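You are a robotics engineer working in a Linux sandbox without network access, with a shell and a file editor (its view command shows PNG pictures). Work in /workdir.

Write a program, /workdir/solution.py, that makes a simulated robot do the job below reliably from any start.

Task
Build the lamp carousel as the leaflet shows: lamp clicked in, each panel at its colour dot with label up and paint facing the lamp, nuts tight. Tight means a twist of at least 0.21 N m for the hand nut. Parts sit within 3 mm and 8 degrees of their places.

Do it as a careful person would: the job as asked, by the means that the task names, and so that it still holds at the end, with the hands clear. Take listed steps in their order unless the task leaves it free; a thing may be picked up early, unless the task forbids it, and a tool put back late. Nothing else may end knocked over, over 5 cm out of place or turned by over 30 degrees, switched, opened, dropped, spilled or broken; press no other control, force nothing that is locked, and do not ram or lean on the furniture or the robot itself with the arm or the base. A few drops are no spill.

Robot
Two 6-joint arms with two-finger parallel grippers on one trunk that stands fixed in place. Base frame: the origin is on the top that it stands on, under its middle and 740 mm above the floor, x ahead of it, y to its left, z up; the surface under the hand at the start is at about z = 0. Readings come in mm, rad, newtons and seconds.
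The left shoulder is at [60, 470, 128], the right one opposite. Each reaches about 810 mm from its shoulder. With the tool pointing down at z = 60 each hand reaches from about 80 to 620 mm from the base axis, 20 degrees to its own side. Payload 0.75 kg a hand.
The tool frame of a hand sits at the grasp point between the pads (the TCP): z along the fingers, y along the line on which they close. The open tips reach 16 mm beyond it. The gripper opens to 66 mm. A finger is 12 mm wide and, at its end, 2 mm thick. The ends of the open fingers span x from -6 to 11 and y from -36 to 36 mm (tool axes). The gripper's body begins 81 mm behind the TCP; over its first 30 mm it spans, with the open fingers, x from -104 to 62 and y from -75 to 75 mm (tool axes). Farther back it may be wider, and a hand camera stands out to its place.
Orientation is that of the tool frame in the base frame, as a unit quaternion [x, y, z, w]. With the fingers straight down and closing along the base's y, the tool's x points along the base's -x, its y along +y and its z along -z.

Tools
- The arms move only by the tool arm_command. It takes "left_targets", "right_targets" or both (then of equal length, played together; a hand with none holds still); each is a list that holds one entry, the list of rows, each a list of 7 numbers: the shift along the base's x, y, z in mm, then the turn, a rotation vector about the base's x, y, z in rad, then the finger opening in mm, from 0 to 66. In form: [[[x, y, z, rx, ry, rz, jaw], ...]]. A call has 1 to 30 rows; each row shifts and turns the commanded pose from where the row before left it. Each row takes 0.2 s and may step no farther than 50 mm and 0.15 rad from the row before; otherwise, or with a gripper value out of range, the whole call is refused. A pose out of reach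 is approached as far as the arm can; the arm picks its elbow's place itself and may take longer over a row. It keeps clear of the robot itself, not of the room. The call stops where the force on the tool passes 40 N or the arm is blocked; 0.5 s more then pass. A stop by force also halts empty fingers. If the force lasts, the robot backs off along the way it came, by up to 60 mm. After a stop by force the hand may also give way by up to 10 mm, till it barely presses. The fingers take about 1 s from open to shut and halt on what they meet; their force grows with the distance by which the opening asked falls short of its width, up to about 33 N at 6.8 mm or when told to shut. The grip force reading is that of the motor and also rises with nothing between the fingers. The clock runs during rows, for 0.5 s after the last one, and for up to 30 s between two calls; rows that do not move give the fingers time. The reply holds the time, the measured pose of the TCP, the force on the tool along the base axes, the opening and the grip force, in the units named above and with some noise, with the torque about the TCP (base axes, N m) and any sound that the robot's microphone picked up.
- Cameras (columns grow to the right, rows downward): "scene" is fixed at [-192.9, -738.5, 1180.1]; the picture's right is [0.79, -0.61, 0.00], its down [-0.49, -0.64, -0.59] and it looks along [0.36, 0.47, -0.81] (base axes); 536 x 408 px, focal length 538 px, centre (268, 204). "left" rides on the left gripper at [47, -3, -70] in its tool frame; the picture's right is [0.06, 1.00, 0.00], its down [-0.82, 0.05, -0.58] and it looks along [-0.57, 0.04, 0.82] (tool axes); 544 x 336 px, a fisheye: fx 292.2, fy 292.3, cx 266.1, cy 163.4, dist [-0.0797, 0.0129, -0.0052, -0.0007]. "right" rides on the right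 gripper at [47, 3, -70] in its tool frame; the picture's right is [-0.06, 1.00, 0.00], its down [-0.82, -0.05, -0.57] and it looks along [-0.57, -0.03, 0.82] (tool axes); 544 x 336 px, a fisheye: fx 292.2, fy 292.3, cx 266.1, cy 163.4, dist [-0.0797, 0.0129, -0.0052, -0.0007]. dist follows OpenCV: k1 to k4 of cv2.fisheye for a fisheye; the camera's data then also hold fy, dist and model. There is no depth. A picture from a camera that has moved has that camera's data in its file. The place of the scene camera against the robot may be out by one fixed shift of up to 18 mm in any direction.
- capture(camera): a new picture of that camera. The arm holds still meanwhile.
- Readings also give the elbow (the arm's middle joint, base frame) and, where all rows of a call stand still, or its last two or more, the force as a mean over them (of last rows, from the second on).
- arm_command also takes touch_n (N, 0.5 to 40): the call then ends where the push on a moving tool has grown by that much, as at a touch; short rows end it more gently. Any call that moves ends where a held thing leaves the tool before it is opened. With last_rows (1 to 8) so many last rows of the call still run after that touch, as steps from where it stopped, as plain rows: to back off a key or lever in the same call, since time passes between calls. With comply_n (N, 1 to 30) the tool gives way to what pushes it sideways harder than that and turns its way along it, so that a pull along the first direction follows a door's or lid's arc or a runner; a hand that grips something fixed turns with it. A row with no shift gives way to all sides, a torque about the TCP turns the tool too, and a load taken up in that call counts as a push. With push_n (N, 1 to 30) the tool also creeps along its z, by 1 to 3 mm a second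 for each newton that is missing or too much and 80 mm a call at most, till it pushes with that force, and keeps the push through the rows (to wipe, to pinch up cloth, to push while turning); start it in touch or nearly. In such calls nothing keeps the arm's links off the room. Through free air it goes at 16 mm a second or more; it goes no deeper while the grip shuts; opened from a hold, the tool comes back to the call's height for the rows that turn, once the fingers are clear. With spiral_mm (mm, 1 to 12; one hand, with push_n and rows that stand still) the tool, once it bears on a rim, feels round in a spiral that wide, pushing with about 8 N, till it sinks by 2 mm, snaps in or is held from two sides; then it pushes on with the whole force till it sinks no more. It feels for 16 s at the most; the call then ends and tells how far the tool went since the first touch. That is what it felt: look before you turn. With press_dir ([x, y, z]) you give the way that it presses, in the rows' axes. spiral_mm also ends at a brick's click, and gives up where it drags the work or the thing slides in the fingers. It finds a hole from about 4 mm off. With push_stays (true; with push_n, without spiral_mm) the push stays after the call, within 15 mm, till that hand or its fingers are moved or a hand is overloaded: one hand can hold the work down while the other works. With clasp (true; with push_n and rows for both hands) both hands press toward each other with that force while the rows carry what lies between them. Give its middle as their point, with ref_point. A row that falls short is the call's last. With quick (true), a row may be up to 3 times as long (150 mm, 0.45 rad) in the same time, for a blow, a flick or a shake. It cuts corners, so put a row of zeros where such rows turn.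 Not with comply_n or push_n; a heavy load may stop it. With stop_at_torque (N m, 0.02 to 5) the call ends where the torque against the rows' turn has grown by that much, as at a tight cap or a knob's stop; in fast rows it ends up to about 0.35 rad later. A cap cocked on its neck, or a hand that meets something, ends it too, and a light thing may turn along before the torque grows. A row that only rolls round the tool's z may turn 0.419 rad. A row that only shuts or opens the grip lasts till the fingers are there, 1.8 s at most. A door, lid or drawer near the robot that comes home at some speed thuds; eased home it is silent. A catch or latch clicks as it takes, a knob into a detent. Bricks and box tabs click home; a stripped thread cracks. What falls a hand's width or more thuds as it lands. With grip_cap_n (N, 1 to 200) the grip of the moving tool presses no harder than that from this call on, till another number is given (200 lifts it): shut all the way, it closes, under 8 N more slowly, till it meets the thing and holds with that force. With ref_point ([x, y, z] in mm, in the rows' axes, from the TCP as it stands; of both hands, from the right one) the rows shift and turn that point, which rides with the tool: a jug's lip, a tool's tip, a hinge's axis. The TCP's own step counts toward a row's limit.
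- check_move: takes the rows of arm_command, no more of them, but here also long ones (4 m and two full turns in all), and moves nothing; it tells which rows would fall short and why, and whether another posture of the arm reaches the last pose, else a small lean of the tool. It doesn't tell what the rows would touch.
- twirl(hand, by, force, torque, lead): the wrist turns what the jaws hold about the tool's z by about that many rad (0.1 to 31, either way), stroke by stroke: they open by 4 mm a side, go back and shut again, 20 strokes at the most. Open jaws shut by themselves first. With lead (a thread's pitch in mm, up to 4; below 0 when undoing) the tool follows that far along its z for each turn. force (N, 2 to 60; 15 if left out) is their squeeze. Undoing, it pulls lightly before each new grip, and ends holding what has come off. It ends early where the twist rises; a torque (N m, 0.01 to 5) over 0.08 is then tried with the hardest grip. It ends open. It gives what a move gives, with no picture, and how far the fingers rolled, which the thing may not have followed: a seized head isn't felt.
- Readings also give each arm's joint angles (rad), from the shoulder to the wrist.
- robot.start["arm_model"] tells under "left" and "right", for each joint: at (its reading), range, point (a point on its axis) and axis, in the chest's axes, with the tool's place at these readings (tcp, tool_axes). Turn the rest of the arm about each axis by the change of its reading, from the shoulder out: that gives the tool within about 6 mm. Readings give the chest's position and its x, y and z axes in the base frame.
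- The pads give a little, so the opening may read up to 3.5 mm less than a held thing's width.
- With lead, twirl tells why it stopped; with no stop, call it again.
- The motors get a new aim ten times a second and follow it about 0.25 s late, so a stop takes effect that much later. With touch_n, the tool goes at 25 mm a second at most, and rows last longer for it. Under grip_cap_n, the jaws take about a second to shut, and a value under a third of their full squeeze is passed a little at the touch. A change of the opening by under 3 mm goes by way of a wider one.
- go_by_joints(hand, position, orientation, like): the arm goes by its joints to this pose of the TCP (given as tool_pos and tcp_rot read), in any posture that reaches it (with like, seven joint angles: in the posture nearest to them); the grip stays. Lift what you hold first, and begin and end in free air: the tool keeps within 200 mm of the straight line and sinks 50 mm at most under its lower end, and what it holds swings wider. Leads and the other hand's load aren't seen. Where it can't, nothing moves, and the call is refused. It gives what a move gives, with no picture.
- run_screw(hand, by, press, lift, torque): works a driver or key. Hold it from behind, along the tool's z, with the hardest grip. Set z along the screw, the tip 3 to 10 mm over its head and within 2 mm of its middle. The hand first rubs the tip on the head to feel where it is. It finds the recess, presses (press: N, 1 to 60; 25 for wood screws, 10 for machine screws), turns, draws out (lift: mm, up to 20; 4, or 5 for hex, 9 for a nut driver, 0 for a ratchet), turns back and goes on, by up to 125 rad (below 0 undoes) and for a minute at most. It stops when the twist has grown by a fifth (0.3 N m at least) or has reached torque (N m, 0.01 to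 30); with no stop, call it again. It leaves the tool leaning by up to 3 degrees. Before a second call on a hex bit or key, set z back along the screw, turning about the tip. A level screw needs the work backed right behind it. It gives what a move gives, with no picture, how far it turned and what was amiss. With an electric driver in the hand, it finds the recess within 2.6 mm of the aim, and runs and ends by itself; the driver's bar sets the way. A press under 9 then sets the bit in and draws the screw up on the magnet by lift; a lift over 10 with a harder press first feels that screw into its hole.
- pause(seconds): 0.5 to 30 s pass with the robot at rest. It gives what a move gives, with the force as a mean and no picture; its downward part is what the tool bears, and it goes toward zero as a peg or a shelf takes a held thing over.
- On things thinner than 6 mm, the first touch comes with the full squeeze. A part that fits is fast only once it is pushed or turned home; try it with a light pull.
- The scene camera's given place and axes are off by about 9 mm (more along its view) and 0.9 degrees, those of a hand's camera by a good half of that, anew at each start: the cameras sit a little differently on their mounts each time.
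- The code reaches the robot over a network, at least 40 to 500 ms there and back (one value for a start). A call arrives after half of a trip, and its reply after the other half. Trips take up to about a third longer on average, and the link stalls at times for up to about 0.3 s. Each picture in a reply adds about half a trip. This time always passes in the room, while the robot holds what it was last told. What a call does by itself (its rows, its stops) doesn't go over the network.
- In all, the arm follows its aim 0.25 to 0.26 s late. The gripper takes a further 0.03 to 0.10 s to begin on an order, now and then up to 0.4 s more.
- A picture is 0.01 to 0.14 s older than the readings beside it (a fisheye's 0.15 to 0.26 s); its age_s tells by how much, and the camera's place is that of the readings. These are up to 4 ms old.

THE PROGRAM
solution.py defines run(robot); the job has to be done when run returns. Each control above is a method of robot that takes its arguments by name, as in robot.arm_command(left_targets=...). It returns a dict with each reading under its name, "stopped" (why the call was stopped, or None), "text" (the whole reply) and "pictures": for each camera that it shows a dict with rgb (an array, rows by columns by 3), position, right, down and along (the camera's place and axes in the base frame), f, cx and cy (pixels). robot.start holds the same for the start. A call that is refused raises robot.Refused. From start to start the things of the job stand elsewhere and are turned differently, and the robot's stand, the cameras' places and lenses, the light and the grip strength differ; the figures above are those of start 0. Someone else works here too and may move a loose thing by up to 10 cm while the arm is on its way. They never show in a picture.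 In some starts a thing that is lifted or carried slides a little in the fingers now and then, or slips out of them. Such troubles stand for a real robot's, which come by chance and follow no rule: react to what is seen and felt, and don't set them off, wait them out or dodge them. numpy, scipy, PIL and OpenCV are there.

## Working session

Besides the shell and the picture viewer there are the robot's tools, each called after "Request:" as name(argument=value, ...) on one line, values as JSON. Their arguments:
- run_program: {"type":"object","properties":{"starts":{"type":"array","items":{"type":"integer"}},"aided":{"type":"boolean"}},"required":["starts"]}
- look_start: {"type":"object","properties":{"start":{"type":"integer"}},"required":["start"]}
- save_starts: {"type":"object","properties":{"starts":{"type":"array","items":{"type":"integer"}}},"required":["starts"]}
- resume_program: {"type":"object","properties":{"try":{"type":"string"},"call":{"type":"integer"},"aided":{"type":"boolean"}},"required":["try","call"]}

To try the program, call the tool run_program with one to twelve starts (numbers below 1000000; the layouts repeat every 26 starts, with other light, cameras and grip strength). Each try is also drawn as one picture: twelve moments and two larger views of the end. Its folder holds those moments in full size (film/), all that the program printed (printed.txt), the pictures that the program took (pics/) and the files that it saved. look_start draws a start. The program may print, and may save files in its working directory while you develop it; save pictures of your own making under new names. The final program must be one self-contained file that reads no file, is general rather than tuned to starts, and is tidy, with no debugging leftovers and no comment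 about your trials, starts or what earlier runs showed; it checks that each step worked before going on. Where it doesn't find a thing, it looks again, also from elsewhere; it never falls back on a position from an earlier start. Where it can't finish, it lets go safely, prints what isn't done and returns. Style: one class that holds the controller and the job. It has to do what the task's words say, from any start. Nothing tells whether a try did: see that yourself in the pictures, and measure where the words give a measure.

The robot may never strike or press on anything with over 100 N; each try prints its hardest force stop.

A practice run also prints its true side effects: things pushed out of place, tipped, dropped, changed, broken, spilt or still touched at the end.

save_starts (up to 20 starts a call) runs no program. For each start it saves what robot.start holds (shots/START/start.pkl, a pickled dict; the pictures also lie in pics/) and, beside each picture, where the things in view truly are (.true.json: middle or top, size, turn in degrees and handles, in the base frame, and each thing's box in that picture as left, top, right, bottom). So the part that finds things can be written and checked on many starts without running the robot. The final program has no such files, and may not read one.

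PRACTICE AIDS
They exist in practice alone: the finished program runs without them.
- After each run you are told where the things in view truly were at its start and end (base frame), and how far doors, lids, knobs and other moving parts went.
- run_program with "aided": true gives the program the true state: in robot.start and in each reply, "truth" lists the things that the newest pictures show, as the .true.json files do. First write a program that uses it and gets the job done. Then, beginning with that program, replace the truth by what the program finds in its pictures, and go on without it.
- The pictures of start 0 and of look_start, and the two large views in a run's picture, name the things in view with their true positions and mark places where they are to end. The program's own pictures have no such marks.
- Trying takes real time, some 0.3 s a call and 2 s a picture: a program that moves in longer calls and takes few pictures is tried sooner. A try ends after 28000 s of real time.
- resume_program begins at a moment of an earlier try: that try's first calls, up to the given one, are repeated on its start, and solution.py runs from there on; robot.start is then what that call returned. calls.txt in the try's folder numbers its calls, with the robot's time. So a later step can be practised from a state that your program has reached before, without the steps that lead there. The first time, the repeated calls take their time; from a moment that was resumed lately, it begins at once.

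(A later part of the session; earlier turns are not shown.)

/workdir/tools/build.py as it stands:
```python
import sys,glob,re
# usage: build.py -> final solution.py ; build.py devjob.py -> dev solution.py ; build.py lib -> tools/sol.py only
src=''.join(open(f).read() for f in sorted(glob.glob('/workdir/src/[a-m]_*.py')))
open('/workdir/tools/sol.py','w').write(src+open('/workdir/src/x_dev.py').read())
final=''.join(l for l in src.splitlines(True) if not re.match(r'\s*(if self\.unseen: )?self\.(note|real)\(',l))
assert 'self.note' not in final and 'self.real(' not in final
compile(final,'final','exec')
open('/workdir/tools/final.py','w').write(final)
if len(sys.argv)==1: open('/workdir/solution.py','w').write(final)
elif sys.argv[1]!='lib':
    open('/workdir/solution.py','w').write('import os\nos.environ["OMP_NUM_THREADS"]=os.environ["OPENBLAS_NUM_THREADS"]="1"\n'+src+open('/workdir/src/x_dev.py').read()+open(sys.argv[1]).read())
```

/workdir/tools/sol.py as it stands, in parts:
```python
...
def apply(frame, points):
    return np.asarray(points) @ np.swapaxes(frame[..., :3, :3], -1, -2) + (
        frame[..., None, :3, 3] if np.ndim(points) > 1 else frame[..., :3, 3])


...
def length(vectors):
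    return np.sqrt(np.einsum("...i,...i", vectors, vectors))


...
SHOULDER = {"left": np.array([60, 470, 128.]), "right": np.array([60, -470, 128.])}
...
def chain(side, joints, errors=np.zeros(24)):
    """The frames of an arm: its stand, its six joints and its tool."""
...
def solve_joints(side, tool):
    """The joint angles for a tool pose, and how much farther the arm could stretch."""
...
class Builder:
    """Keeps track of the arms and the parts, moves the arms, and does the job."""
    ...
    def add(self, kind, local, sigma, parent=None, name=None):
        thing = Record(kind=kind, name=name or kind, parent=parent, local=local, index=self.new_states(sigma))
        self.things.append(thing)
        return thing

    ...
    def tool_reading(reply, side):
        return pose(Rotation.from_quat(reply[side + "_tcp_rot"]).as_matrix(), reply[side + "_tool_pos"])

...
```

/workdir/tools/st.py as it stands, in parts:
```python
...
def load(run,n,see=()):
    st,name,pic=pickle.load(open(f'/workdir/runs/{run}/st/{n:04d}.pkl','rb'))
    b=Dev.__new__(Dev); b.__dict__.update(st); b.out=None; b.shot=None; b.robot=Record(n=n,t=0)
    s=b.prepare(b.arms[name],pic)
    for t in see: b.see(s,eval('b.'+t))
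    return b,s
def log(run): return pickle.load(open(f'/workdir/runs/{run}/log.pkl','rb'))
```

```bash
cd /workdir && cat src/a_geom.py
```

```text
"""Builds the lamp carousel with both arms, guided by the two hand cameras.

Every thing, each hand and each camera has a pose in one tree, and one Kalman filter holds the errors of all of them
together with the errors of the arms. Pictures correct the filter by matching the edges of known shapes. Lengths are
in mm, angles in rad, and a pose is a 4 x 4 matrix.
"""
from contextlib import suppress
from functools import lru_cache
from itertools import product
from types import SimpleNamespace as Record

import cv2
import numpy as np
from scipy.optimize import linear_sum_assignment
from scipy.spatial.transform import Rotation

X, Y, Z = np.eye(3)
DEG = np.pi / 180


# ---------------------------------------------------------------- poses

def pose(rotation=np.eye(3), place=(0, 0, 0)):
    rotation, place = np.asarray(rotation), np.asarray(place)
    out = np.zeros(np.broadcast_shapes(rotation.shape[:-2], place.shape[:-1]) + (4, 4))
    out[..., :3, :3], out[..., :3, 3], out[..., 3, 3] = rotation, place, 1
    return out


def shift(*place):
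    return pose(place=np.stack(np.broadcast_arrays(*place), -1))


def spin(axis, angle):
    out = np.zeros(np.shape(angle) + (4, 4)) + np.eye(4)
    i, j = (axis + 1) % 3, (axis + 2) % 3
    out[..., i, i] = out[..., j, j] = np.cos(angle)
    out[..., j, i], out[..., i, j] = np.sin(angle), -np.sin(angle)
    return out


def inverse(frame):
    back = np.swapaxes(frame[..., :3, :3], -1, -2)
    return pose(back, -(back @ frame[..., :3, 3:])[..., 0])


def apply(frame, points):
    return np.asarray(points) @ np.swapaxes(frame[..., :3, :3], -1, -2) + (
        frame[..., None, :3, 3] if np.ndim(points) > 1 else frame[..., :3, 3])


def from_twist(twist):
    return pose(Rotation.from_rotvec(twist[3:]).as_matrix(), twist[:3])


def to_twist(frame):
    return np.r_[frame[:3, 3], Rotation.from_matrix(frame[:3, :3]).as_rotvec()]


def adjoint(frame):
    """Carries a twist from the axes of a frame to those of its parent."""
    turn = frame[:3, :3]
    return np.block([[turn, np.cross(frame[:3, 3], turn.T).T], [np.zeros((3, 3)), turn]])


def spread(*sigmas):
    return np.diag(np.square(sigmas))


def length(vectors):
    return np.sqrt(np.einsum("...i,...i", vectors, vectors))


def unit(vectors):
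    return vectors / np.maximum(length(vectors), 1e-9)[..., None]


def heading(vector):
    return np.arctan2(vector[..., 1], vector[..., 0])


def wrapped(angle, period=2 * np.pi):
    return (angle + period / 2) % period - period / 2


def pointing(yaw, lean):
    """A tool that points down, leaning out towards yaw, with its camera on the side that it leans from."""
    return spin(2, yaw) @ spin(1, np.pi - lean)


# ---------------------------------------------------------------- the arms

SHOULDER = {"left": np.array([60, 470, 128.]), "right": np.array([60, -470, 128.])}
UPPER_ARM, FOREARM, WRIST_TO_TOOL = np.array([59.55, 0, 300]), np.array([0, 0, 300.]), 199.7
JOINT_AXES = (2, 1, 1, 2, 1, 2)
JOINT_LOW = np.array([-2.9, -1.75, 0.3, -2.95, 0.3, -2.95])
JOINT_HIGH = np.array([2.9, 1.17, 2.95, 2.95, 2.13, 2.95])
# The errors of an arm: its stand, joint zeros, two links, and a rest that changes with the posture.
STAND, ZEROS, LINK2, LINK3, DRIFT = slice(0, 6), slice(6, 12), slice(12, 15), slice(15, 18), slice(18, 24)
ARM_SIGMA = np.repeat([3.2, 0.004, 0.005, 0.031, 2.0, 1.0, 0.7, 0.003], 3)
MOUNT_SIGMA = (3, 3, 5.5, 0.006, 0.006, 0.006)
MASSES = {3: 0.88, 4: 0.96, 7: 0.5}
SOFTNESS = np.array([0, 24, 24, 84, 54, 0]) * 1e-6
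FRICTION = np.array([4.9, 4.0, 4.4, 0.9, 1.2, 4.8]) * 1e-3
LOAD_FRICTION = np.array([0, 11, 7.6, 32, 11, 0]) * 1e-6


def chain(side, joints, errors=np.zeros(24)):
    """The frames of an arm: its stand, its six joints and its tool."""
    angles = joints + errors[ZEROS]
    links = {2: UPPER_ARM + errors[LINK2], 3: FOREARM + errors[LINK3]}
    frames = [pose(place=SHOULDER[side]) @ from_twist(errors[STAND])]
    for k, axis in enumerate(JOINT_AXES):
        joint = spin(axis, angles[..., k])
        joint[..., :3, 3] = links.get(k, 0)
        frames.append(frames[-1] @ joint)
    return frames + [frames[-1] @ (shift(0, 0, WRIST_TO_TOOL) @ from_twist(errors[DRIFT]))]


def joint_twists(frames):
    return np.array([np.r_[np.cross(f[:3, 3], f[:3, a]), f[:3, a]] for f, a in zip(frames[1:], JOINT_AXES)]).T


def solve_joints(side, tool):
    """The joint angles for a tool pose, and how much farther the arm could stretch."""
    wrist = tool[..., :3, 3] - WRIST_TO_TOOL * tool[..., :3, 2] - SHOULDER[side]
    upper, fore, knee = length(UPPER_ARM), length(FOREARM), np.arctan2(UPPER_ARM[0], UPPER_ARM[2])
    span, swing = length(wrist), heading(wrist)
    bend = np.arccos(np.clip((span ** 2 - upper ** 2 - fore ** 2) / (2 * upper * fore), -1, 1))
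    lift = np.arctan2(length(wrist[..., :2]), wrist[..., 2]) - np.arctan2(fore * np.sin(bend), upper + fore * np.cos(bend))
    rest = spin(1, -lift - bend) @ spin(2, -swing) @ tool
    joints = (swing, lift - knee, bend + knee, heading(rest[..., :3, 2]), np.arccos(np.clip(rest[..., 2, 2], -1, 1)),
              np.arctan2(rest[..., 2, 1], -rest[..., 2, 0]))
    return np.stack(joints, -1), upper + fore - span


def within_reach(side, tool):
    """A tool pose, drawn back to the shoulder if the arm would have to stretch fully for it."""
    outward = unit(tool[:3, 3] - WRIST_TO_TOOL * tool[:3, 2] - SHOULDER[side])
    return pose(place=outward * min(0, solve_joints(side, tool)[1] - 2)) @ tool


def trailing(side, joints):
    """How far the command has to lead each joint against the arm's weight, and by how much more against its friction."""
    frames, load = chain(side, joints), np.zeros(np.shape(joints))
    for k, axis in enumerate(JOINT_AXES):
        for link, mass in MASSES.items():
            lever = frames[link][..., :3, 3] - frames[k + 1][..., :3, 3]
            load[..., k] += (link > k + 1) * mass * (np.cross(lever, Z) * frames[k + 1][..., :3, axis]).sum(-1)
    return SOFTNESS * load, FRICTION + LOAD_FRICTION * abs(load)


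# ---------------------------------------------------------------- solids

def box(x, y, z):
    """A box between the given limits along each axis."""
    limits = np.array([x, y, z], float)
    return Record(frame=pose(place=limits.mean(1)), half=abs(np.diff(limits)[:, 0]) / 2, round=False)


def drum(radius, bottom, top):
    return Record(frame=shift(0, 0, (bottom + top) / 2), half=np.array([radius, radius, (top - bottom) / 2]), round=True)


def placed(frame, solids):
    return [Record(frame=frame @ solid.frame, half=solid.half, round=solid.round) for solid in solids]


def copies(frames, solid):
    return [placed(frame, [solid])[0] for frame in frames]


def distance_to(solid, points):
    near = abs((points - solid.frame[:3, 3]) @ solid.frame[:3, :3])
    if solid.round:
        near[:, 0], near[:, 1] = np.hypot(near[:, 0], near[:, 1]), -1e3
    near -= solid.half
    return length(np.maximum(near, 0)) + np.minimum(near.max(1), 0)


def clearance(centres, radii, solids, enough=30):
    """For each set of balls, the least gap to the solids and to the table."""
    points = centres.reshape(-1, 3)
    reach = np.broadcast_to(radii, centres.shape[:-1]).ravel()
    gaps = np.minimum(points[:, 2] - reach, enough)
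    low, high = (points - (reach + enough)[:, None]).T.copy(), (points + (reach + enough)[:, None]).T.copy()
    for solid in solids:
        middle, size = solid.frame[:3, 3], abs(solid.frame[:3, :3]) @ solid.half
        near = np.flatnonzero(low[2] < middle[2] + size[2])
        for k in (1, 0):
            near = near[(low[k, near] < middle[k] + size[k]) & (high[k, near] > middle[k] - size[k])]
        gaps[near] = np.minimum(gaps[near], distance_to(solid, points[near]) - reach[near])
    return gaps.reshape(centres.shape[:-1]).min(-1)


def sight(eye, points, solids, grow=0.0):
    """How far the eye sees towards each point before a solid is in the way."""
    out, ways = np.full(len(points), np.inf), unit(points - eye).T
    for solid in solids:
        start, rays = (eye - solid.frame[:3, 3]) @ solid.frame[:3, :3], solid.frame[:3, :3].T @ ways + 1e-9
        half = solid.half + grow
        middle, depth = -start[:, None] / rays, abs(half[:, None] / rays)
        enter, leave = (middle - depth).max(0), (middle + depth).min(0)
        if solid.round:
            a, b = rays[0] ** 2 + rays[1] ** 2, start[:2] @ rays[:2]
            root = np.sqrt(np.maximum(b * b - a * (start[:2] @ start[:2] - half[0] ** 2), 0))
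            enter, leave = np.maximum(enter, (-b - root) / a), np.minimum(leave, (-b + root) / a)
        out = np.where((enter < leave) & (leave > 0) & (enter < out), enter, out)
    return out


def hidden(eye, points, solids, grow=0.0):
    return sight(eye, points, solids, grow) < length(points - eye) - 0.8 - 2 * max(grow, 0)


def balls(solids, largest=18):
    """Rows of x, y, z and radius that fill the solids."""
    out = []
    for solid in solids:
        radius = min(solid.half.min(), solid.half[0] if solid.round and solid.half[0] < solid.half[2] else largest)
        room = solid.half - radius
        steps = [np.linspace(-r, r, 1 + int(np.ceil(2 * r / max(radius, 9)))) for r in room]
        points = np.array(list(product(*steps)))
        if solid.round:
            points[:, :2] *= np.minimum(1, room[0] / np.maximum(length(points[:, :2]), 1e-9))[:, None]
        out.append(np.c_[apply(solid.frame, points), np.full(len(points), radius)])
    return np.vstack(out)


def surface_points(solids, rng, count=60):
    """Points on the skin of some solids, the normals there, and a third as many points a little way off."""
    def gap(points):
        return np.min([distance_to(solid, points) for solid in solids], 0)

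    filling = balls(solids)
    cloud = rng.uniform((filling[:, :3] - filling[:, 3:]).min(0) - 14, (filling[:, :3] + filling[:, 3:]).max(0) + 14, (40000, 3))
    skin = cloud[abs(gap(cloud) + 0.6) < 0.6][:count]
    normals = unit(np.stack([gap(skin + 0.1 * axis) - gap(skin - 0.1 * axis) for axis in np.eye(3)], 1))
    return skin, normals, cloud[gap(cloud) > 9][:count // 3]


def climb(score, frames, pivots, rng):
    """Nudges many poses towards a higher score, keeping ever fewer. Returns the best three that lie apart."""
    scores = score(frames)
    for step, keep in zip(np.geomspace(25, 3, 60), np.geomspace(400, 20, 60).astype(int)):
        order = np.argsort(-scores)[:800]
        places = frames[order, :3, 3]
        crowd = np.tril(length(places[:, None] - places) < 20, -1).sum(1)
        frames = frames[order[np.argsort(0.004 * crowd - scores[order])[:keep]]]
        nudges = rng.normal(size=(keep * 6, 6)) * rng.uniform(0, 1, (keep * 6, 6)) ** 2 * step * np.repeat([1, 1.2 / length(pivots).max()], 3)
        nudges[::6], about = 0, pose(place=rng.choice(pivots, keep * 6))
        tries = np.repeat(frames, 6, 0) @ about @ pose(Rotation.from_rotvec(nudges[:, 3:]).as_matrix(), nudges[:, :3]) @ inverse(about)
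        scores = score(tries).reshape(keep, 6)
        frames, scores = tries[6 * np.arange(keep) + scores.argmax(1)], scores.max(1)
    frames = frames[np.argsort(-scores)]
    return frames[~np.tril(length(frames[:, None, :3, 3] - frames[:, :3, 3]) < 12, -1).any(1)][:3]


def hand_solids(opening):
    """The body of a gripper, in its tool frame."""
    wide = opening / 2 + 45
    return [box((-36, 34), (-wide, wide), (-84, -43)), box((-35, 35), (-80, 80), (-113, -79)),
            box((30, 66), (-22, 22), (-100, -60)), box((-117, -30), (-40, 40), (-157, -80)), drum(42, -245, -105)]


def finger_solids(opening):
    return [box((-2 - 0.37 * up, 8 + 0.25 * up), (side * opening / 2, side * (opening / 2 + 2 + 0.44 * up)), (16 - up, 31 - up))
            for side in (-1, 1) for up in (15, 30, 45, 60)]


def finger_balls(opening):
    """Points on the outside of the two wedge-shaped fingers."""
    out = []
    for side, up in product((-1, 1), (0, 5, 10, 16, 23, 31, 40, 50)):
        xs = np.linspace(-2 - 0.37 * up, 8 + 0.25 * up, 3 + up // 14)
        ys = np.linspace(0.1 * up, 2 + 0.44 * up, 2 + up // 20)
        out += [(x, side * (opening / 2 + y), 16 - up, 0) for x, y in product(xs, ys)]
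    return np.array(out)


def hand_gaps(tools, opening, solids, fingers=True):
    """The least gap between a hand at each of these poses and the solids, with no table."""
    own, aloft = np.vstack([balls(hand_solids(opening))] + [finger_balls(opening)] * fingers), shift(0, 0, 1000)
    return clearance(apply(aloft @ tools, own[:, :3]), own[:, 3], placed(aloft, solids))
```

```bash
cd /workdir && cat src/x_dev.py; cat tmp/t.py; cat tools/st.py 2>/dev/null; ls tools tmp | head -120
```

```text
# ================= dev harness
import pickle, time, os, traceback, copy
cv2.setNumThreads(1)
np.set_printoptions(precision=2, suppress=True, linewidth=220)


def tilt(frame):
    return np.arccos(np.clip(frame[2, 2], -1, 1))


class Tap:
    def __init__(s, robot):
        s.r = robot; s.start = robot.start; s.Refused = getattr(robot, 'Refused', KeyError); s.n = 0; s.log = []; s.truth = {}; s.events = []; s.t = 0; s.fr = []

    def __getattr__(s, name):
        if name.startswith('_'): raise AttributeError(name)
        def call(**k):
            r = getattr(s.r, name)(**k); s.n += 1; s.t = r.get('time_s', s.t)
            if r.get('heard') or r.get('stopped'): s.events.append((s.n, r.get('heard'), r.get('stopped')))
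            s.log.append((s.n, name, k, {a: b for a, b in r.items() if a != 'pictures'}))
            if 'truth' in r and name == 'capture': s.truth = r['truth']
            return r
        return call


def overlay(shot, marks, sc=2):
    im = cv2.resize(shot.lens['rgb'][:, :, ::-1], None, fx=sc, fy=sc, interpolation=cv2.INTER_CUBIC).copy()
    for name, uv, fits in marks:
        for p, f in zip(uv, fits):
            cv2.circle(im, tuple(np.round(((p + 0.5) * sc - 0.5) * 16).astype(int)), 14, (0, 255, 0) if f > .5 else (255, 0, 255), -1, cv2.LINE_AA, 4)
    return cv2.rotate(im, cv2.ROTATE_180)


class Dev(Builder):
    quiet = False; files = True

    def __init__(s, robot):
        s.out = open('dev.txt', 'a') if s.files else None; s.shot = None
        Builder.__init__(s, robot if isinstance(robot, Tap) else Tap(robot))

    def note(s, *a):
        while getattr(s.robot, 'events', None): s.note('EVENT', s.robot.events.pop(0))
        t = f'[{s.robot.n} {s.robot.t:.0f}s cpu{time.process_time():.0f}] ' + ' '.join(str(x) for x in a)
        if s.out: s.out.write(t + '\n'); s.out.flush()
        elif not s.quiet: print(t)

    def state(s):
        return {k: v for k, v in s.__dict__.items() if k not in ('robot', 'out', 'shot')}

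    def flush_shot(s):
        if s.shot is not None and s.files:
            os.makedirs('ov', exist_ok=True); cv2.imwrite(f'ov/{s.shot.n:04d}.jpg', overlay(s.shot, s.shot.marks), [1, 88])
        s.shot = None

    def prepare(s, arm, picture):
        s.flush_shot()
        if s.files:
            os.makedirs('st', exist_ok=True); pickle.dump((s.state(), arm.name, picture), open(f'st/{s.robot.n:04d}.pkl', 'wb'))
        shot = Builder.prepare(s, arm, picture); s.mark(shot); return shot

    def mark(s, shot):
        if not hasattr(shot, 'marks'): shot.marks = []; shot.n = s.robot.n; s.shot = shot

    def match(s, shot, thing, *a, **k):
        s.mark(shot); fr = s.relative(thing, shot.arm.camera); sg = np.sqrt(np.diag(s.doubt(thing, shot.arm.camera)))
        f = Builder.match(s, shot, thing, *a, **k)
        if f is not None:
            shot.marks.append((thing.name, project(shot.lens, apply(fr @ from_twist(f.twist), f.edges[:, :3])), f.fits))
            if thing.kind != 'hand' or f.share < 0.8:
                s.note(f'  {shot.arm.name[0]} sees {thing.name} n{len(f.edges)} sh{f.share:.2f} sur{f.surprise:.1f}', f.twist[:3].round(1), (f.twist[3:] / DEG).round(1), 'sg', sg[:3].round(1), (sg[3:] / DEG).round(1))
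        else: s.note(f'  {shot.arm.name[0]} no view of {thing.name}')
        return f

    def travel(s, arm, tool, **k):
        r = Builder.travel(s, arm, tool, **k)
        e = to_twist(inverse(tool) @ s.frame(arm))
        s.note('travel', arm.name[0], tool[:3, 3].round(), 'q', arm.joints, 'miss', e[:3].round(1), (e[3:] / DEG).round(1), '' if r else 'NO WAY'); return r

    def slide(s, arm, way, point=(0, 0, 0), *a, **k):
        p = apply(s.frame(arm), point); Builder.slide(s, arm, way, point, *a, **k)
        s.note('slide', arm.name[0], way.round(1), 'miss', (apply(s.frame(arm), point) - p - way).round(1))

    def learn_lag(s, arm, joints, aims, turned, free):
        s.robot.fr.append((s.robot.n, arm.name, joints, aims, arm.joints, free, arm.in_step, arm.held.kind if arm.held else None, arm.lag.copy()))
        Builder.learn_lag(s, arm, joints, aims, turned, free)

    def set_jaw(s, arm, *a, **k):
        Builder.set_jaw(s, arm, *a, **k); s.note('jaw', arm.name[0], arm.jaw, '->', arm.opening, s.reply[arm.name + '_gripper_force'])

    def save(s, tag):
        pickle.dump((s.state(), s.robot.n), open(f'ck_{tag}.pkl', 'wb')); s.note('CHECKPOINT', tag)

    @classmethod
    def resume(c, robot, path):
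        s = c.__new__(c); s.out = open('dev.txt', 'a'); s.shot = None; s.robot = Tap(robot)
        st, s.robot.n = pickle.load(open('/workdir/runs/' + path, 'rb')); s.__dict__.update(st); return s

    def real(s, thing):
        names = {'lamp': 'xenon lamp', 'narrow tube': 'narrow filter tube', 'wide tube': 'wide filter tube', 'lid': 'filter lid', 'spacer': 'spacer tube', 'ring': 'top ring', 'nut': 'hand nut', 'base': 'carousel base'}
        name = names.get(thing.kind) or thing.name.replace('panel', 'exposure panel')
        tr = s.robot.truth; tr = tr['things'] if isinstance(tr, dict) and tr else tr
        s.note('TRUE', thing.name, [(t['centre'], t['yaw'], t['tilt']) for t in tr if t['name'] == name], 'est', s.frame(thing)[:3, 3].round(1))

    def finish(s):
        s.flush_shot(); pickle.dump(s.robot.log, open('log.pkl', 'wb')); pickle.dump(s.robot.fr, open('fr.pkl', 'wb'))

    def from_truth(s, truth):
        tr = {}
        for t in (truth['things'] if isinstance(truth, dict) else truth): tr.setdefault(t['name'], []).append(t)
        at = lambda t, a=0, z=0: shift(t['centre'][0], t['centre'][1], z) @ spin(2, (t['yaw'] + a) * DEG)
        flat = lambda d, a: (d, d, 0.02, 1e-4, 1e-4, a * DEG)
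        s.base = s.add('base', at(tr['carousel base'][0], 90), flat(2, 1))
        P = np.array([tr[c + ' exposure panel'][0]['centre'] for c in ('yellow', 'blue', 'purple', 'orange') if c + ' exposure panel' in tr])
        t = tr['red exposure panel'][0]; s.panel_rack = s.add('panel rack', at(t, 90) @ shift(-38, 0, 0), flat(3, 1))
        s.panels = {c: s.add('panel', sl, (0.7, 0.8, 0.1, 0.01, 0.03, 0.015), s.panel_rack, c + ' panel') for c, sl in zip(('yellow', 'green', 'blue', 'purple', 'red', 'orange'), RACK_SLOTS)}
        s.lamp_rack = s.add('lamp rack', at(tr['xenon lamp'][0], 90) @ shift(0, -78, 0), flat(2, 1))
        s.lamp = s.add('lamp', RACK_PEGS[0], (0.5, 0.5, 0.1, 0.015, 0.015, 1e-4), s.lamp_rack)
        s.spacers = [s.add('spacer', p, (0.5, 0.5, 0.1, 0.01, 0.01, 1e-4), s.lamp_rack) for p in RACK_PEGS[1:]]
        s.narrow = s.add('narrow tube', at(tr['narrow filter tube'][0]), flat(2, 0.01))
        s.wide = s.add('wide tube', at(tr['wide filter tube'][0]), flat(2, 0.01))
        s.lid = s.add('lid', at(tr['filter lid'][0]), flat(2, 0.01))
        s.ring = s.add('ring', at(tr['top ring'][0], 90, 14), flat(2, 1))
        s.nuts = [s.add('nut', at(t), flat(2, 0.01)) for t in tr.get('hand nut', [])]
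        s.walls = ROOM_WALLS
        for t in s.things: t.seat = seat_on(t.parent, t.local, {'lamp': 14, 'spacer': 30, 'panel': 16}.get(t.kind, 0))
import sys; sys.path.insert(0,'/workdir/tools')
from dry import *
Dev.quiet=True
class D2(Dry):
    def leans(s,p):
        s.k=getattr(s,'k',0)+1
        slot=s.frame(s.base)@p.seat.local; solids=s.solids((p,s.left,s.right),cameras=True); edges = apply(slot, lattice([0], (-25, 25), (60, 90, 118)))
        def liking(eye):
            way = unit(apply(inverse(slot), eye) - 80 * Z)
            return 0.15 * (way[0] > 0) - 2 * abs(abs(way[0]) - 0.3) - abs(way[2] - 0.55) - hidden(eye, edges, solids).mean()
        if s.k%2:
            arm=s.look_at(apply(slot,55*Z),170,280,liking).arm; eye=s.frame(arm.camera)[:3,3]; w=unit(apply(inverse(slot), eye) - 80 * Z)
            s.story.append(f'<{arm.name[0]} {w[0]:.2f} {w[2]:.2f} h{hidden(eye, edges, solids).mean():.1f}>')
        s.assume(p,s.base,p.seat.local@STANCES[s.k%2*s.rng.choice([1,2])],(.4,.6,.3,.003,.003,.008)); return s.k%2
    def note(s,*a):
        if a[0]=='STRAIGHTEN': s.story.append(f'S{a[2][0]}{a[5]}({a[3]:.2f})'); s.k+=(a[3]<=0)
        Dry.note(s,*a)
for k in map(int,sys.argv[1:]):
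    t0=time.process_time(); b,m=setup(k); b.__class__=D2
    for arm in b.arms.values(): b.park(arm)
    b.work(); print(k,f'cpu{time.process_time()-t0:.0f} calls {b.robot.n} t{m.t:.0f}',' '.join(b.story),'BAD',len(m.bad),m.bad[:2],flush=True)
    nut=b.move and [t for t in b.named('nut')]
    pickle.dump(b.state(),open('/workdir/tmp/dead.pkl','wb'))
import os; os.environ['OMP_NUM_THREADS']='1'
from rect import *
from mont import mont
Dev.files=False
def load(run,n,see=()):
    st,name,pic=pickle.load(open(f'/workdir/runs/{run}/st/{n:04d}.pkl','rb'))
    b=Dev.__new__(Dev); b.__dict__.update(st); b.out=None; b.shot=None; b.robot=Record(n=n,t=0)
    s=b.prepare(b.arms[name],pic)
    for t in see: b.see(s,eval('b.'+t))
    return b,s
def log(run): return pickle.load(open(f'/workdir/runs/{run}/log.pkl','rb'))
tmp:
a.py
ba.py
cal.py
cols.pk
common.py
cov.py
d0.txt
d1.txt
dead.pkl
dry.txt
e.py
f0.txt
f1.txt
f2.txt
fall.py
feas.py
fing.py
fr.pk
fr.py
fr2.py
fr3.py
fr4.py
fr5.py
fr6.py
fr7.py
hunt.py
j.py
j_dropper.py
j_drops.py
j_plain.py
j_ring.py
j_tip.py
job.py
lean.py
lean2.py
lean3.py
lean_117.pkl
lean_118.pkl
lean_119.pkl
lean_120.pkl
lean_121.pkl
lean_122.pkl
lean_123.pkl
lean_124.pkl
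lean_125.pkl
lean_126.pkl
lean_127.pkl
lean_128.pkl
m.png
m2.png
mk.sh
model.py
model2.py
nf.py
o1
o1.txt
o2
o2.txt
pan.py
poses.py
prof.py
r6.py
s1.py
s2.pkl
s2.py
s3.py
s4.py
s5.py
slip.py
sv.sh
t.out
t.py
t1.txt
t2.py
t3.py
v.py

tools:
basem.py
build.py
crop.py
drops.py
dry.py
ed.py
ef.py
ev.py
exlib.py
final.py
geo.py
kin.py
layouts.py
lint.py
mont.py
nut.py
plot.py
rect.py
rp.py
seg.py
sol.py
st.py
summ.py
sv.py
tr.py
```

```bash
cd /workdir && cat > tmp/s6.py <<'EOF'
import sys; sys.path.insert(0,'/workdir/tools')
from st import *
import glob
def segs(side,j):
    f=chain(side,j); P=[f[1][:3,3],apply(f[2],(0,0,300.)),f[3][:3,3],f[4][:3,3],apply(f[7],(0,0,-90.)),f[7][:3,3]]
    return [np.linspace(a,b,20) for a,b in zip(P,P[1:])]
names=['upper','knee','fore','hand','fing']
seen=set()
for d in sorted(glob.glob('runs/0[12]*_start*/log.pkl')):
    L=pickle.load(open(d,'rb'))
    for n,name,k,r in L:
        keys=[x for x in r if 'out of reach' in x or 'meet' in x]
        if keys or (r.get('stopped') and 'other' in str(r['stopped'])):
            J={s:solve_joints(s,Builder.tool_reading(r,s))[0] for s in SHOULDER}
            A,B_=segs('left',J['left']),segs('right',J['right'])
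            D=np.array([[length(a[:,None]-b).min() for b in B_] for a in A]); i,j=np.unravel_index(D.argmin(),D.shape)
            key=(d,round(D.min()/5))
            if key in seen: continue
            seen.add(key)
            print(d[5:18],n,[x for x in k if 'targets' in x],names[i],names[j],D.min().round(),'L',np.round(r['left_tool_pos']),'R',np.round(r['right_tool_pos']),[ (x[:150],str(r[x])[:120]) for x in keys],r.get('stopped'))
EOF
python3 tools/build.py lib; python3 tmp/s6.py 2>&1 | cut -c1-480 | head -40
```

```text
Traceback (most recent call last):
  File "/workdir/tmp/s6.py", line 11, in <module>
    for n,name,k,r in L:
        ^^^^^^^^^^
ValueError: not enough values to unpack (expected 4, got 3)
```

```bash
cd /workdir && cat src/c_parts.py
```

```text
# ---------------------------------------------------------------- the parts
# A part's frame lies at the middle of its underside. The base's x points to the yellow dot, a panel's x out of its back.

PLATE, HUB_TOP, SOCKET_TOP, HOLDER_TOP, RING_TOP, ROD_TOP = 16.0, 24.0, 30.0, 32.0, 144.0, 153.0
ROD_CIRCLE, PAINT_TOP = 93.0, 100.0
SLOTS = {colour: spin(2, k * 60 * DEG) @ shift(78, 0, PLATE) for k, colour in enumerate(HUES)}
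RODS = [spin(2, angle * DEG) @ shift(ROD_CIRCLE, 0, 0) for angle in (30, 150, 270)]
DOT = np.array([18., 0, 0])
ALL_TURNS = spin(2, np.arange(24) * 15 * DEG)
SHEET = spin(1, 30 * DEG)
HOLDER = box((-5.45, 5.45), (-28.9, 28.9), (0, HOLDER_TOP - PLATE))
RACK_SLOTS = [shift(x, y, 8) for x, y in product((-38, 38), (62, 0, -62))]
RACK_PEGS = [shift(0, y, 6) for y in (78, 26, -26, -78)]
SOLIDS = {
    "base": [drum(107, 0, PLATE), drum(20, PLATE, HUB_TOP), drum(11.75, PLATE, SOCKET_TOP),
             *copies(SLOTS.values(), HOLDER), *copies(RODS, drum(4, PLATE, ROD_TOP))],
    "leaflet": [box((0, 190), (-212, 212), (0, 3)), *placed(SHEET, [box((-6, 12), (-216, 216), (0, 305))])],
    "panel rack": [box((-57, 57), (-91, 91), (0, 8)), *copies(RACK_SLOTS, HOLDER)],
    "lamp rack": [box((-25, 25), (-102, 102), (0, 6)), *placed(RACK_PEGS[0], [drum(9, 0, 14)]), *copies(RACK_PEGS[1:], drum(4, 0, 30))],
    "ring stand": [box((-104, 104), (-8, 8), (0, 14)), box((-8, 8), (-104, 104), (0, 14))],
    "lamp": [drum(3, 0, 126), drum(7, 14, 110)],
    "narrow tube": [drum(15, 0, 114)],
    "wide tube": [drum(23.5, 0, 114)],
    "lid": [drum(20, 0, 7), drum(25, 7, 17)],
    "panel": [box((-1.5, 1.5), (-25, 25), (0, 120))],
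    "spacer": [drum(7, 0, 122)],
    "ring": copies(spin(2, np.arange(12) * 30 * DEG), box((66, 102), (-20, 20), (0, 6))),
    "nut": [drum(7.3, 0, 5), drum(13, 5, 16)],
}


def base_edges(eye):
    out = [rim(107, PLATE, "not mat", 72), rim(11.75, SOCKET_TOP, "light", 24), rim(-4.1, SOCKET_TOP - 1, "light", 12),
           end_arc(eye, 19.9, HUB_TOP, 1, "dark", 30)]
    for slot in SLOTS.values():
        local = apply(inverse(slot), eye)
        holder = box_outline(local, HOLDER, "dark", 5)
        edges = [holder[holder[:, 2] > 4], rim(8.25, 0, "vivid", 16, DOT[:2])]
        for side in (-1, 1):
            if -side * local[0] > -0.3 * local[2] and abs(local[0]) < 0.9 * local[2]:
                edges.append(line((side * 2.6, -22, 13.9), (side * 2.6, 22, 13.9), side * X, "dark", 8))
        out.append(moved(slot, np.vstack(edges)))
    return np.vstack(out)


def panel_rack_edges(eye):
    return box_outline(eye, SOLIDS["panel rack"][0], "dark", 5)


def lamp_rack_edges(eye):
    return box_outline(eye, SOLIDS["lamp rack"][0], "dark", 5)


def lamp_edges(eye):
    return np.vstack([flanks(eye, 2.9, 111, 124, "warm", 6), end_arc(eye, 2.3, 125.7, 1, "warm", 10),
                      flanks(eye, 3.8, 2, 13, "warm", 8), end_arc(eye, 2.8, 0, -1, "warm", 12),
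                      flanks(eye, 5.6, 28, 92, ("not mat", "light"), 20),
                      drum_outline(eye, 6.8, 93.5, 109.3, EITHER, 14, 5), drum_outline(eye, 6.8, 14.7, 26.5, EITHER, 14, 5)])


def narrow_tube_edges(eye):
    return drum_outline(eye, 14.7, 0, 114, "glassy", 40, 26)


def wide_tube_edges(eye):
    return drum_outline(eye, 23.5, 0, 114, "warm", 48, 26)


def lid_edges(eye):
    face = rim(-15, 0, EITHER, 40) if eye[2] < 0 else end_arc(eye, 4.4, 16, -1, "dark", 16)
    return np.vstack([drum_outline(eye, 24.8, 7.3, 16.8, ("light", "dull"), 60, 3), face])


def panel_edges(eye):
    edges = box_outline(eye, SOLIDS["panel"][0], EITHER, 4, creases=True)
    if eye[0] > -0.2 * length(eye - 60 * Z):
        return edges
    corners, paint = np.array([(-1.5, -25, 0), (-1.5, 25, 0), (-1.5, 25, PAINT_TOP), (-1.5, -25, PAINT_TOP)]), ("vivid", "dark")
    return np.vstack([edges[edges[:, 2] > PAINT_TOP + 2], *(line(corners[k - 1], corners[k], way, paint, count) for k, way, count in
                                                  zip(range(4), (-Y, -Z, Y, Z), (24, 12, 24, 12)))])


def spacer_edges(eye):
    return drum_outline(eye, 7, 0, 122, "blue", 24, 28)


def ring_edges(eye):
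    inner = rim(-66, 6, "red", 60)
    inner[facing(inner, eye), 2] = 0
    return np.vstack([drum_outline(eye, 104, 0, 6, "red", 90, 0), inner, *(rim(-5, 5, "red", 14, rod[:2, 3]) for rod in RODS)])


def nut_edges(eye):
    """The outline of the star-shaped knob, and of its collar when seen from the side."""
    star, out = spin(2, np.arange(16) * np.pi / 8)[:, :3, 0] * np.tile((14, 11.8), 8)[:, None], []
    for start, end in zip(star, np.roll(star, -1, 0)):
        up = -1 if (eye @ unit(start + end) > 13) == (eye[2] > 16) else 1
        level = (10.5 + 5.5 * up) * Z
        out.append(line(start + level, end + level, unit(np.cross(end - start, Z)) + 0.3 * up * Z, "dark", 3, 0.2))
    bearings, elevation = wrapped(heading(star - eye) - heading(-eye)), np.arctan2(abs(eye[2] - 10), length(eye[:2]))
    if elevation < 75 * DEG:
        out += [line(tip + 5 * Z, tip + 16 * Z, unit(tip), "dark", 6, 0.15) for tip in star[[bearings.argmin(), bearings.argmax()]]]
    if elevation < 35 * DEG:
        out += [flanks(eye, 7.3, 0, 4, "dark", 3), end_arc(eye, 7.3, 0, -1, "dark", 20)]
    return np.vstack(out)


def finger_edges(opening):
    out = []
    for side in (-1, 1):
        back, front, far, side_low, side_high = np.array(
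            [(-2, -0.08, 16), (7.8, -0.04, 16), (-20.6, 5.1, -35), (7.8, 1.9, 16), (18.9, 26.3, -40)]) * (1, side, 1) + side * opening / 2 * Y
        out += [line(back, far, -X, "dark", 24), line(back, front, Z, "dark", 8, 0.2), line(side_low, side_high, (1, 0.3 * side, 0.3), "dark", 20)]
    return np.vstack(out)


EDGES = {"base": base_edges, "panel rack": panel_rack_edges, "lamp rack": lamp_rack_edges, "lamp": lamp_edges,
         "narrow tube": narrow_tube_edges, "wide tube": wide_tube_edges, "lid": lid_edges, "panel": panel_edges,
         "spacer": spacer_edges, "ring": ring_edges, "nut": nut_edges}


def clarity(kind, eye):
    """How well a thing's edges can be told from this side. A panel shows best by its paint, and worst edge-on."""
    return np.interp(unit(eye)[0], (-0.25, -0.15, 0.15, 0.3), (1, 0.1, 0.1, 0.4)) if kind == "panel" else 1


def circles(radii, heights, count=12):
    return np.vstack([rim(radius, height, "light", count)[:, :3] for radius, height in product(radii, heights)])


def lattice(xs, ys, zs):
    return np.array(list(product(xs, ys, zs)), float)


def fringe(x, y, z):
    """Points round a rectangle."""
    return np.vstack([lattice((-x, x), np.linspace(-y, y, 14), [z]), lattice(np.linspace(-x, x, int(14 * x / y)), (-y, y), [z])])


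# By what a thing is first found: groups of points that show a tint, and the turns that have to be tried.
MARKS = {
    "base": ([("white", circles((35, 55, 100), [PLATE])), ("mat", circles([118], [0], 36)),
              ("black", np.vstack([apply(slot, lattice([0], (-22, -8, 8, 22), [12])) for slot in SLOTS.values()]))], (0, 60, 4)),
    "leaflet": ([("white", apply(SHEET, np.vstack([lattice([0], np.linspace(-200, 200, 15), [12]), lattice([0], (-202, 202), range(30, 160, 20))]))),
                 ("mat", np.vstack([lattice([-10], np.linspace(-200, 200, 15), [0]), lattice(range(0, 70, 10), (-222, 222), [0])]))], (-40, 40, 2)),
    "panel rack": ([("black", fringe(51, 85, 8)), ("mat", fringe(67, 101, 0))], (0, 180, 3)),
    "lamp rack": ([("black", fringe(19, 96, 6)), ("mat", fringe(35, 112, 0)), ("blue", lattice([0], (-78, -26, 26), (40, 70, 100))),
                   ("black", lattice((-18, 18), (66, 80, 94), [6])), ("mat", lattice((-15, 0, 15), (-114, -130), [0]))], (0, 360, 3)),
    "ring": ([("red", circles((72, 98), [6], 18)), ("mat", circles([116], [0], 24))], (0, 1, 1)),
    "ring stand": ([(tint, np.vstack(apply(ALL_TURNS[::6], lattice((35, 45, 55), (-aside, aside), [12])))) for tint, aside in (("black", 5), ("mat", 16))], (0, 90, 3)),
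    "narrow tube": ([("glassy", circles([9], (12, 40, 72, 104), 6)), ("mat", circles([24], [0]))], (0, 1, 1)),
    "wide tube": ([("amber", circles([16], (12, 40, 72, 104), 6)), ("mat", circles([33], [0]))], (0, 1, 1)),
    "lid": ([("white", circles((12, 20), [16])), ("mat", circles([36], [0]))], (0, 1, 1)),
    "nut": ([("black", circles([8], [12], 8)), ("mat", circles([23], [4]))], (0, 1, 1)),
}
TINT_OF = {"base": "pale", "leaflet": "motley", "panel rack": "black", "lamp rack": "black", "ring stand": "black", "lamp": "pale",
           "narrow tube": "glassy", "wide tube": "amber", "lid": "pale", "panel": "pale", "spacer": "blue", "ring": "red", "nut": "black"}
MIDDLE = {"lamp": 60, "narrow tube": 57, "wide tube": 57, "lid": 12, "panel": 60, "spacer": 61, "ring": 3, "nut": 10.5}
EITHER_WAY_UP, SQUAT = ("narrow tube", "wide tube", "spacer", "ring"), ("lid", "nut")
ATTITUDES = np.array([spin(2, yaw * DEG) @ spin(1, lean * DEG) for lean in range(0, 181, 45)
                      for yaw in (range(0, 360, 45) if lean % 180 else (0, 15, 30))])
PANEL_CORNERS = np.array([(0, -25, -60), (0, 25, -60), (0, 25, 60), (0, -25, 60)])
PANEL_BORDER = np.vstack([np.linspace(PANEL_CORNERS[k - 1], PANEL_CORNERS[k], count, endpoint=False) for k, count in enumerate((10, 5, 10, 5))])


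def flips_about(middle):
    """A part as it is, and turned upside down about this height."""
    return shift(0, 0, middle) @ spin(0, np.array([0, np.pi])) @ shift(0, 0, -middle)


def tumbled(kind, aside, turn):
    """Doubt about a part that may lie in any way."""
    about = adjoint(shift(0, 0, MIDDLE[kind]))
    small = 3 if kind in SQUAT else 1
    return about @ spread(aside, aside, aside, small * turn, small * turn, {"panel": turn, "nut": 0.2, "ring": turn}.get(kind, 1e-4)) @ about.T


ROBOT_SOLIDS = [drum(55, 0, 60), drum(38, 0, 120), *placed(shift(0, 0, 100) @ spin(1, -18 * DEG), [drum(30, 0, 700)]),
                *(solid for place in SHOULDER.values() for solid in placed(shift(*place[:2], 0), [drum(112, 0, 22), drum(76, 0, 190)]))]


# ---------------------------------------------------------------- how the parts are held

PINCH, HOVER, LOOSELY = np.array([2.0, 0, 10.0]), 45, 6
SHIFTED = spread(5, 5, 0.02, 1e-4, 1e-4, 0.05)
# A panel has play in its slot. It stands upright, or leans to one side until it touches both walls.
STANCES = shift(np.array([0, 0.5, -0.5]), 0, 0) @ spin(1, np.array([0, -4.2, 4.2]) * DEG)
LEANS = np.array([0, 8, 16, 24, 32, 40, 50, -10, -20, -30, -40]) * DEG


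def steepness(tools):
    """Above zero where a tool points down enough. High above the table it may lie level."""
    return np.clip((tools[..., 2, 3] - 240) / 100, -0.4, 0.15) - tools[..., 2, 2]


def grips(places, yaws=(0,), leans=LEANS):
    """Tool poses in a part's frame that pinch it at one of these places."""
    return np.array([place @ pointing(yaw, lean) @ pose(place=-PINCH) for place, yaw, lean in product(places, yaws, leans)])


def holding(width, gap, force, options, turns=ALL_TURNS):
    """How wide a part is in the fingers, the gap on each side before they shut, and the turns that leave it alike."""
    return Record(width=width, opening=min(66, width + 2 * gap), force=force, grips=options, turns=turns)


ACROSS = (90 * DEG, -90 * DEG)
HOLDS = {
    "lamp": holding(14, 10, 200, grips([shift(0, 0, 101)])),
    "narrow tube": holding(30, 10, 20, grips([shift(0, 0, 100)])),
    "wide tube": holding(47, 10, 20, grips([shift(0, 0, 100)])),
    "lid": holding(50, 8, 20, grips([shift(0, 0, 12)])),
    "panel": holding(3, 10, 200, grips([shift(0, y, 108) for y in (0, -10, 10)], ACROSS), ALL_TURNS[:1]),
    "spacer": holding(14, 6, 200, grips([shift(0, 0, 106)])),
    "ring": holding(38, 10, 200, grips(ALL_TURNS @ shift(85, 0, -2), ACROSS, LEANS[[0, 2, 4, 8]]), ALL_TURNS[::8]),
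    "nut": holding(26, 9, 200, grips([shift(-1, 0, 11)], leans=np.array([0, 4, 8, 12, 16, 24, 32, 42, -12, -24]) * DEG)),
}


@lru_cache(maxsize=None)
def any_holds(kind):
    """Every way to pinch a part that keeps it clear of the palm. The lamp is only held by its caps."""
    usual, leans = HOLDS[kind], np.arange(-180, 180, 15) * DEG
    heights = {"lamp": (21, 101), "lid": [12], "nut": [11], "ring": [2]}.get(kind, np.linspace(14, 2 * MIDDLE[kind] - 14, 5))
    ways = [(usual.width, grips(shift(0, 0, heights), heading(ALL_TURNS[:, :3, 0]), leans))]
    if kind == "panel":
        by_edges = [grips(shift(0, 0, heights), (roll, roll + np.pi), leans) @ shift(0, 0, 25 * abs(roll)) for roll in (0, -0.17, 0.17, -0.35, 0.35)]
        ways = [(50, np.vstack(by_edges)), (3, grips(pose(place=lattice([0], (-13, 0, 13), heights)), ACROSS, leans))]
    elif kind == "ring":
        ways = [(usual.width, usual.grips @ shift(0, 0, -4))]
    return [holding(width, 8, usual.force, options[hand_gaps(options, width, SOLIDS[kind], False) > 8]) for width, options in ways]


# A nut runs down its rod by this many rad. The wrist's axis meets the pads at SPINDLE, and the hand sweeps SWEEP round it.
THREAD_START, LEAD, RUN_DOWN, TIGHT = 151.6, 1.25 / (2 * np.pi), 38.0, 0.21
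SPINDLE, SWEEP = np.array([1.6, 0, 10.0]), [drum(75, -84, -43), drum(124, -160, -79), drum(42, -245, -105)]


# Ever wider searches for a part in the fingers: the share of its edges that has to fit, and the play allowed.
SLIPS = ((0.45, (3, 0.7, 0.05, 0.01)), (0.5, (4, 0.7, 0.25, 0.01)), (0.6, (4, 3, 0.1, 0.1)), (0.6, (12, 0.7, 0.25, 0.01)))
# Where a part that has caught on its opening is tried next.
FEELERS = np.array([(0, 0), (0, 0), (0, 0), (0.8, 0), (-0.8, 0), (0, 0), (0, 1), (0, -1), (0, 0), (1.5, 1), (-1.5, -1), (1.5, -1), (-1.5, 1)])


def seat_on(parent, local, *gates, lean=np.inf, near=3, slack=0):
    """A place for a part: the heights at which it passes an opening on its way down, and how far the tool may lean.

    The part may be let go once it is this near. Where a part has fallen, the fingertips may meet the table up to slack
    before they are fully round it.
    """
    return Record(parent=parent, local=local, gates=gates, lean=lean, near=near, slack=slack)


# ---------------------------------------------------------------- the table

CELL = 4.0
TABLE = (250, -70), (370, 560)
ROOM_WALLS = [box((640, 1000), (-900, 900), (0, 200))]
UNSEEN_WALLS = ROOM_WALLS + [box((-150, 640), (-640, 430), (0, 156)), box((470, 640), (-340, 220), (0, 275))]
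# Where a hand looks over the table from, round after round: x, y to its own side, turn towards the middle and lean.
OVERLOOKS = (((230, 430, 90, -10), (120, 300, 20, -5), (300, 180, 70, 0), (330, 260, 150, -10)),
             ((400, 400, 40, -5), (60, 230, 80, 0), (180, 130, 10, -5), (260, 420, -40, -10)),
             ((330, 330, 0, -15), (40, 260, 0, 10), (380, 260, 110, -15), (200, 250, 120, -10)))

STANDS_ALONE = ("narrow tube", "wide tube", "lid", "nut")
STEPS = ["lamp", "narrow tube", "wide tube", "lid", "blue panel", "yellow panel", "red panel", "orange panel", "green panel",
         "purple panel", *["spacer"] * 3, "ring", *["nut"] * 3]
```

```bash
cd /workdir && sed -i "s#runs/0\[12\]\*_start#runs/02*_start#; s#for n,name,k,r in L:#for n,name,k,r in [e for e in L if len(e)==4]:#" tmp/s6.py && python3 tmp/s6.py 2>&1 | cut -c1-480 | head -40
```

```text
029_start148/ 107 ['right_targets'] fore fing 85.0 L [ 328. -187.  193.] R [265. -39. 316.] [('right hand out of reach, approached as far as the arm can', 'row 5 (row 5: the arm would meet the other arm; short by 14.0 mm and 0.035 rad)')] None
029_start149/ 207 ['left_targets'] fore fing 100.0 L [323.  43. 165.] R [176. 233. 248.] [('left hand out of reach, approached as far as the arm can', 'row 2 (row 2: the arm would meet the other arm; short by 4.0 mm and 0.0 rad)')] None
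029_start149/ 229 ['left_targets'] fing fing 85.0 L [335. 208. 251.] R [251. 191. 252.] [('left hand out of reach, approached as far as the arm can', 'row 9 (row 9: the arm would meet the other arm; short by 5.0 mm and 0.0 rad)')] stopped in row 10 (right hand): the force on the tool passed its limit at 40 N (the readings are from after the stop) (hand on the other arm); the commanded pose is now the measured one
029_start149/ 252 ['left_targets'] fore hand 97.0 L [340.  60. 177.] R [200. 239. 250.] [('left hand out of reach, approached as far as the arm can', 'row 4 (row 4: the arm would meet the other arm; short by 18.0 mm and 0.017 rad)')] None
029_start149/ 256 ['right_targets'] fore fing 80.0 L [336.  56. 248.] R [201. 201. 303.] [('right hand out of reach, approached as far as the arm can', 'row 1 (row 1: the arm would meet the other arm; short by 4.0 mm and 0.0 rad)')] None
029_start149/ 257 ['left_targets'] fore fing 70.0 L [336.  55. 268.] R [201. 201. 303.] [('left hand out of reach, approached as far as the arm can', 'row 2 (row 2: the arm would meet the other arm; short by 5.0 mm and 0.0 rad)')] None
029_start149/ 259 ['left_targets'] fing fing 61.0 L [178. 228. 240.] R [220. 192. 291.] [('left hand out of reach, approached as far as the arm can', 'row 26 (row 26: the arm would meet the other arm; short by 25.0 mm and 0.035 rad)')] None
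029_start155/ 301 ['left_targets'] fore hand 146.0 L [281.  17. 309.] R [187. 239. 219.] [('left hand out of reach, approached as far as the arm can', 'row 3 (row 3: the arm would meet the other arm; short by 4.0 mm and 0.035 rad)')] None
029_start155/ 302 ['left_targets'] fing hand 112.0 L [246.  68. 258.] R [187. 239. 219.] [('left hand out of reach, approached as far as the arm can', 'row 8 (row 8: the arm would meet the other arm; short by 9.0 mm and 0.052 rad)')] None
029_start170/ 109 ['right_targets'] fing fing 94.0 L [ 258. -202.  279.] R [ 346. -166.  300.] [('right hand out of reach, approached as far as the arm can', 'row 15 (row 15: the arm would meet the other arm; short by 24.0 mm and 0.017 rad)')] None
029_start170/ 132 ['right_targets'] hand fing 91.0 L [ 237. -227.  249.] R [ 313. -105.  309.] [('right hand out of reach, approached as far as the arm can', 'row 21 (row 21: the arm would meet the other arm; short by 11.0 mm and 0.0 rad)')] None
```

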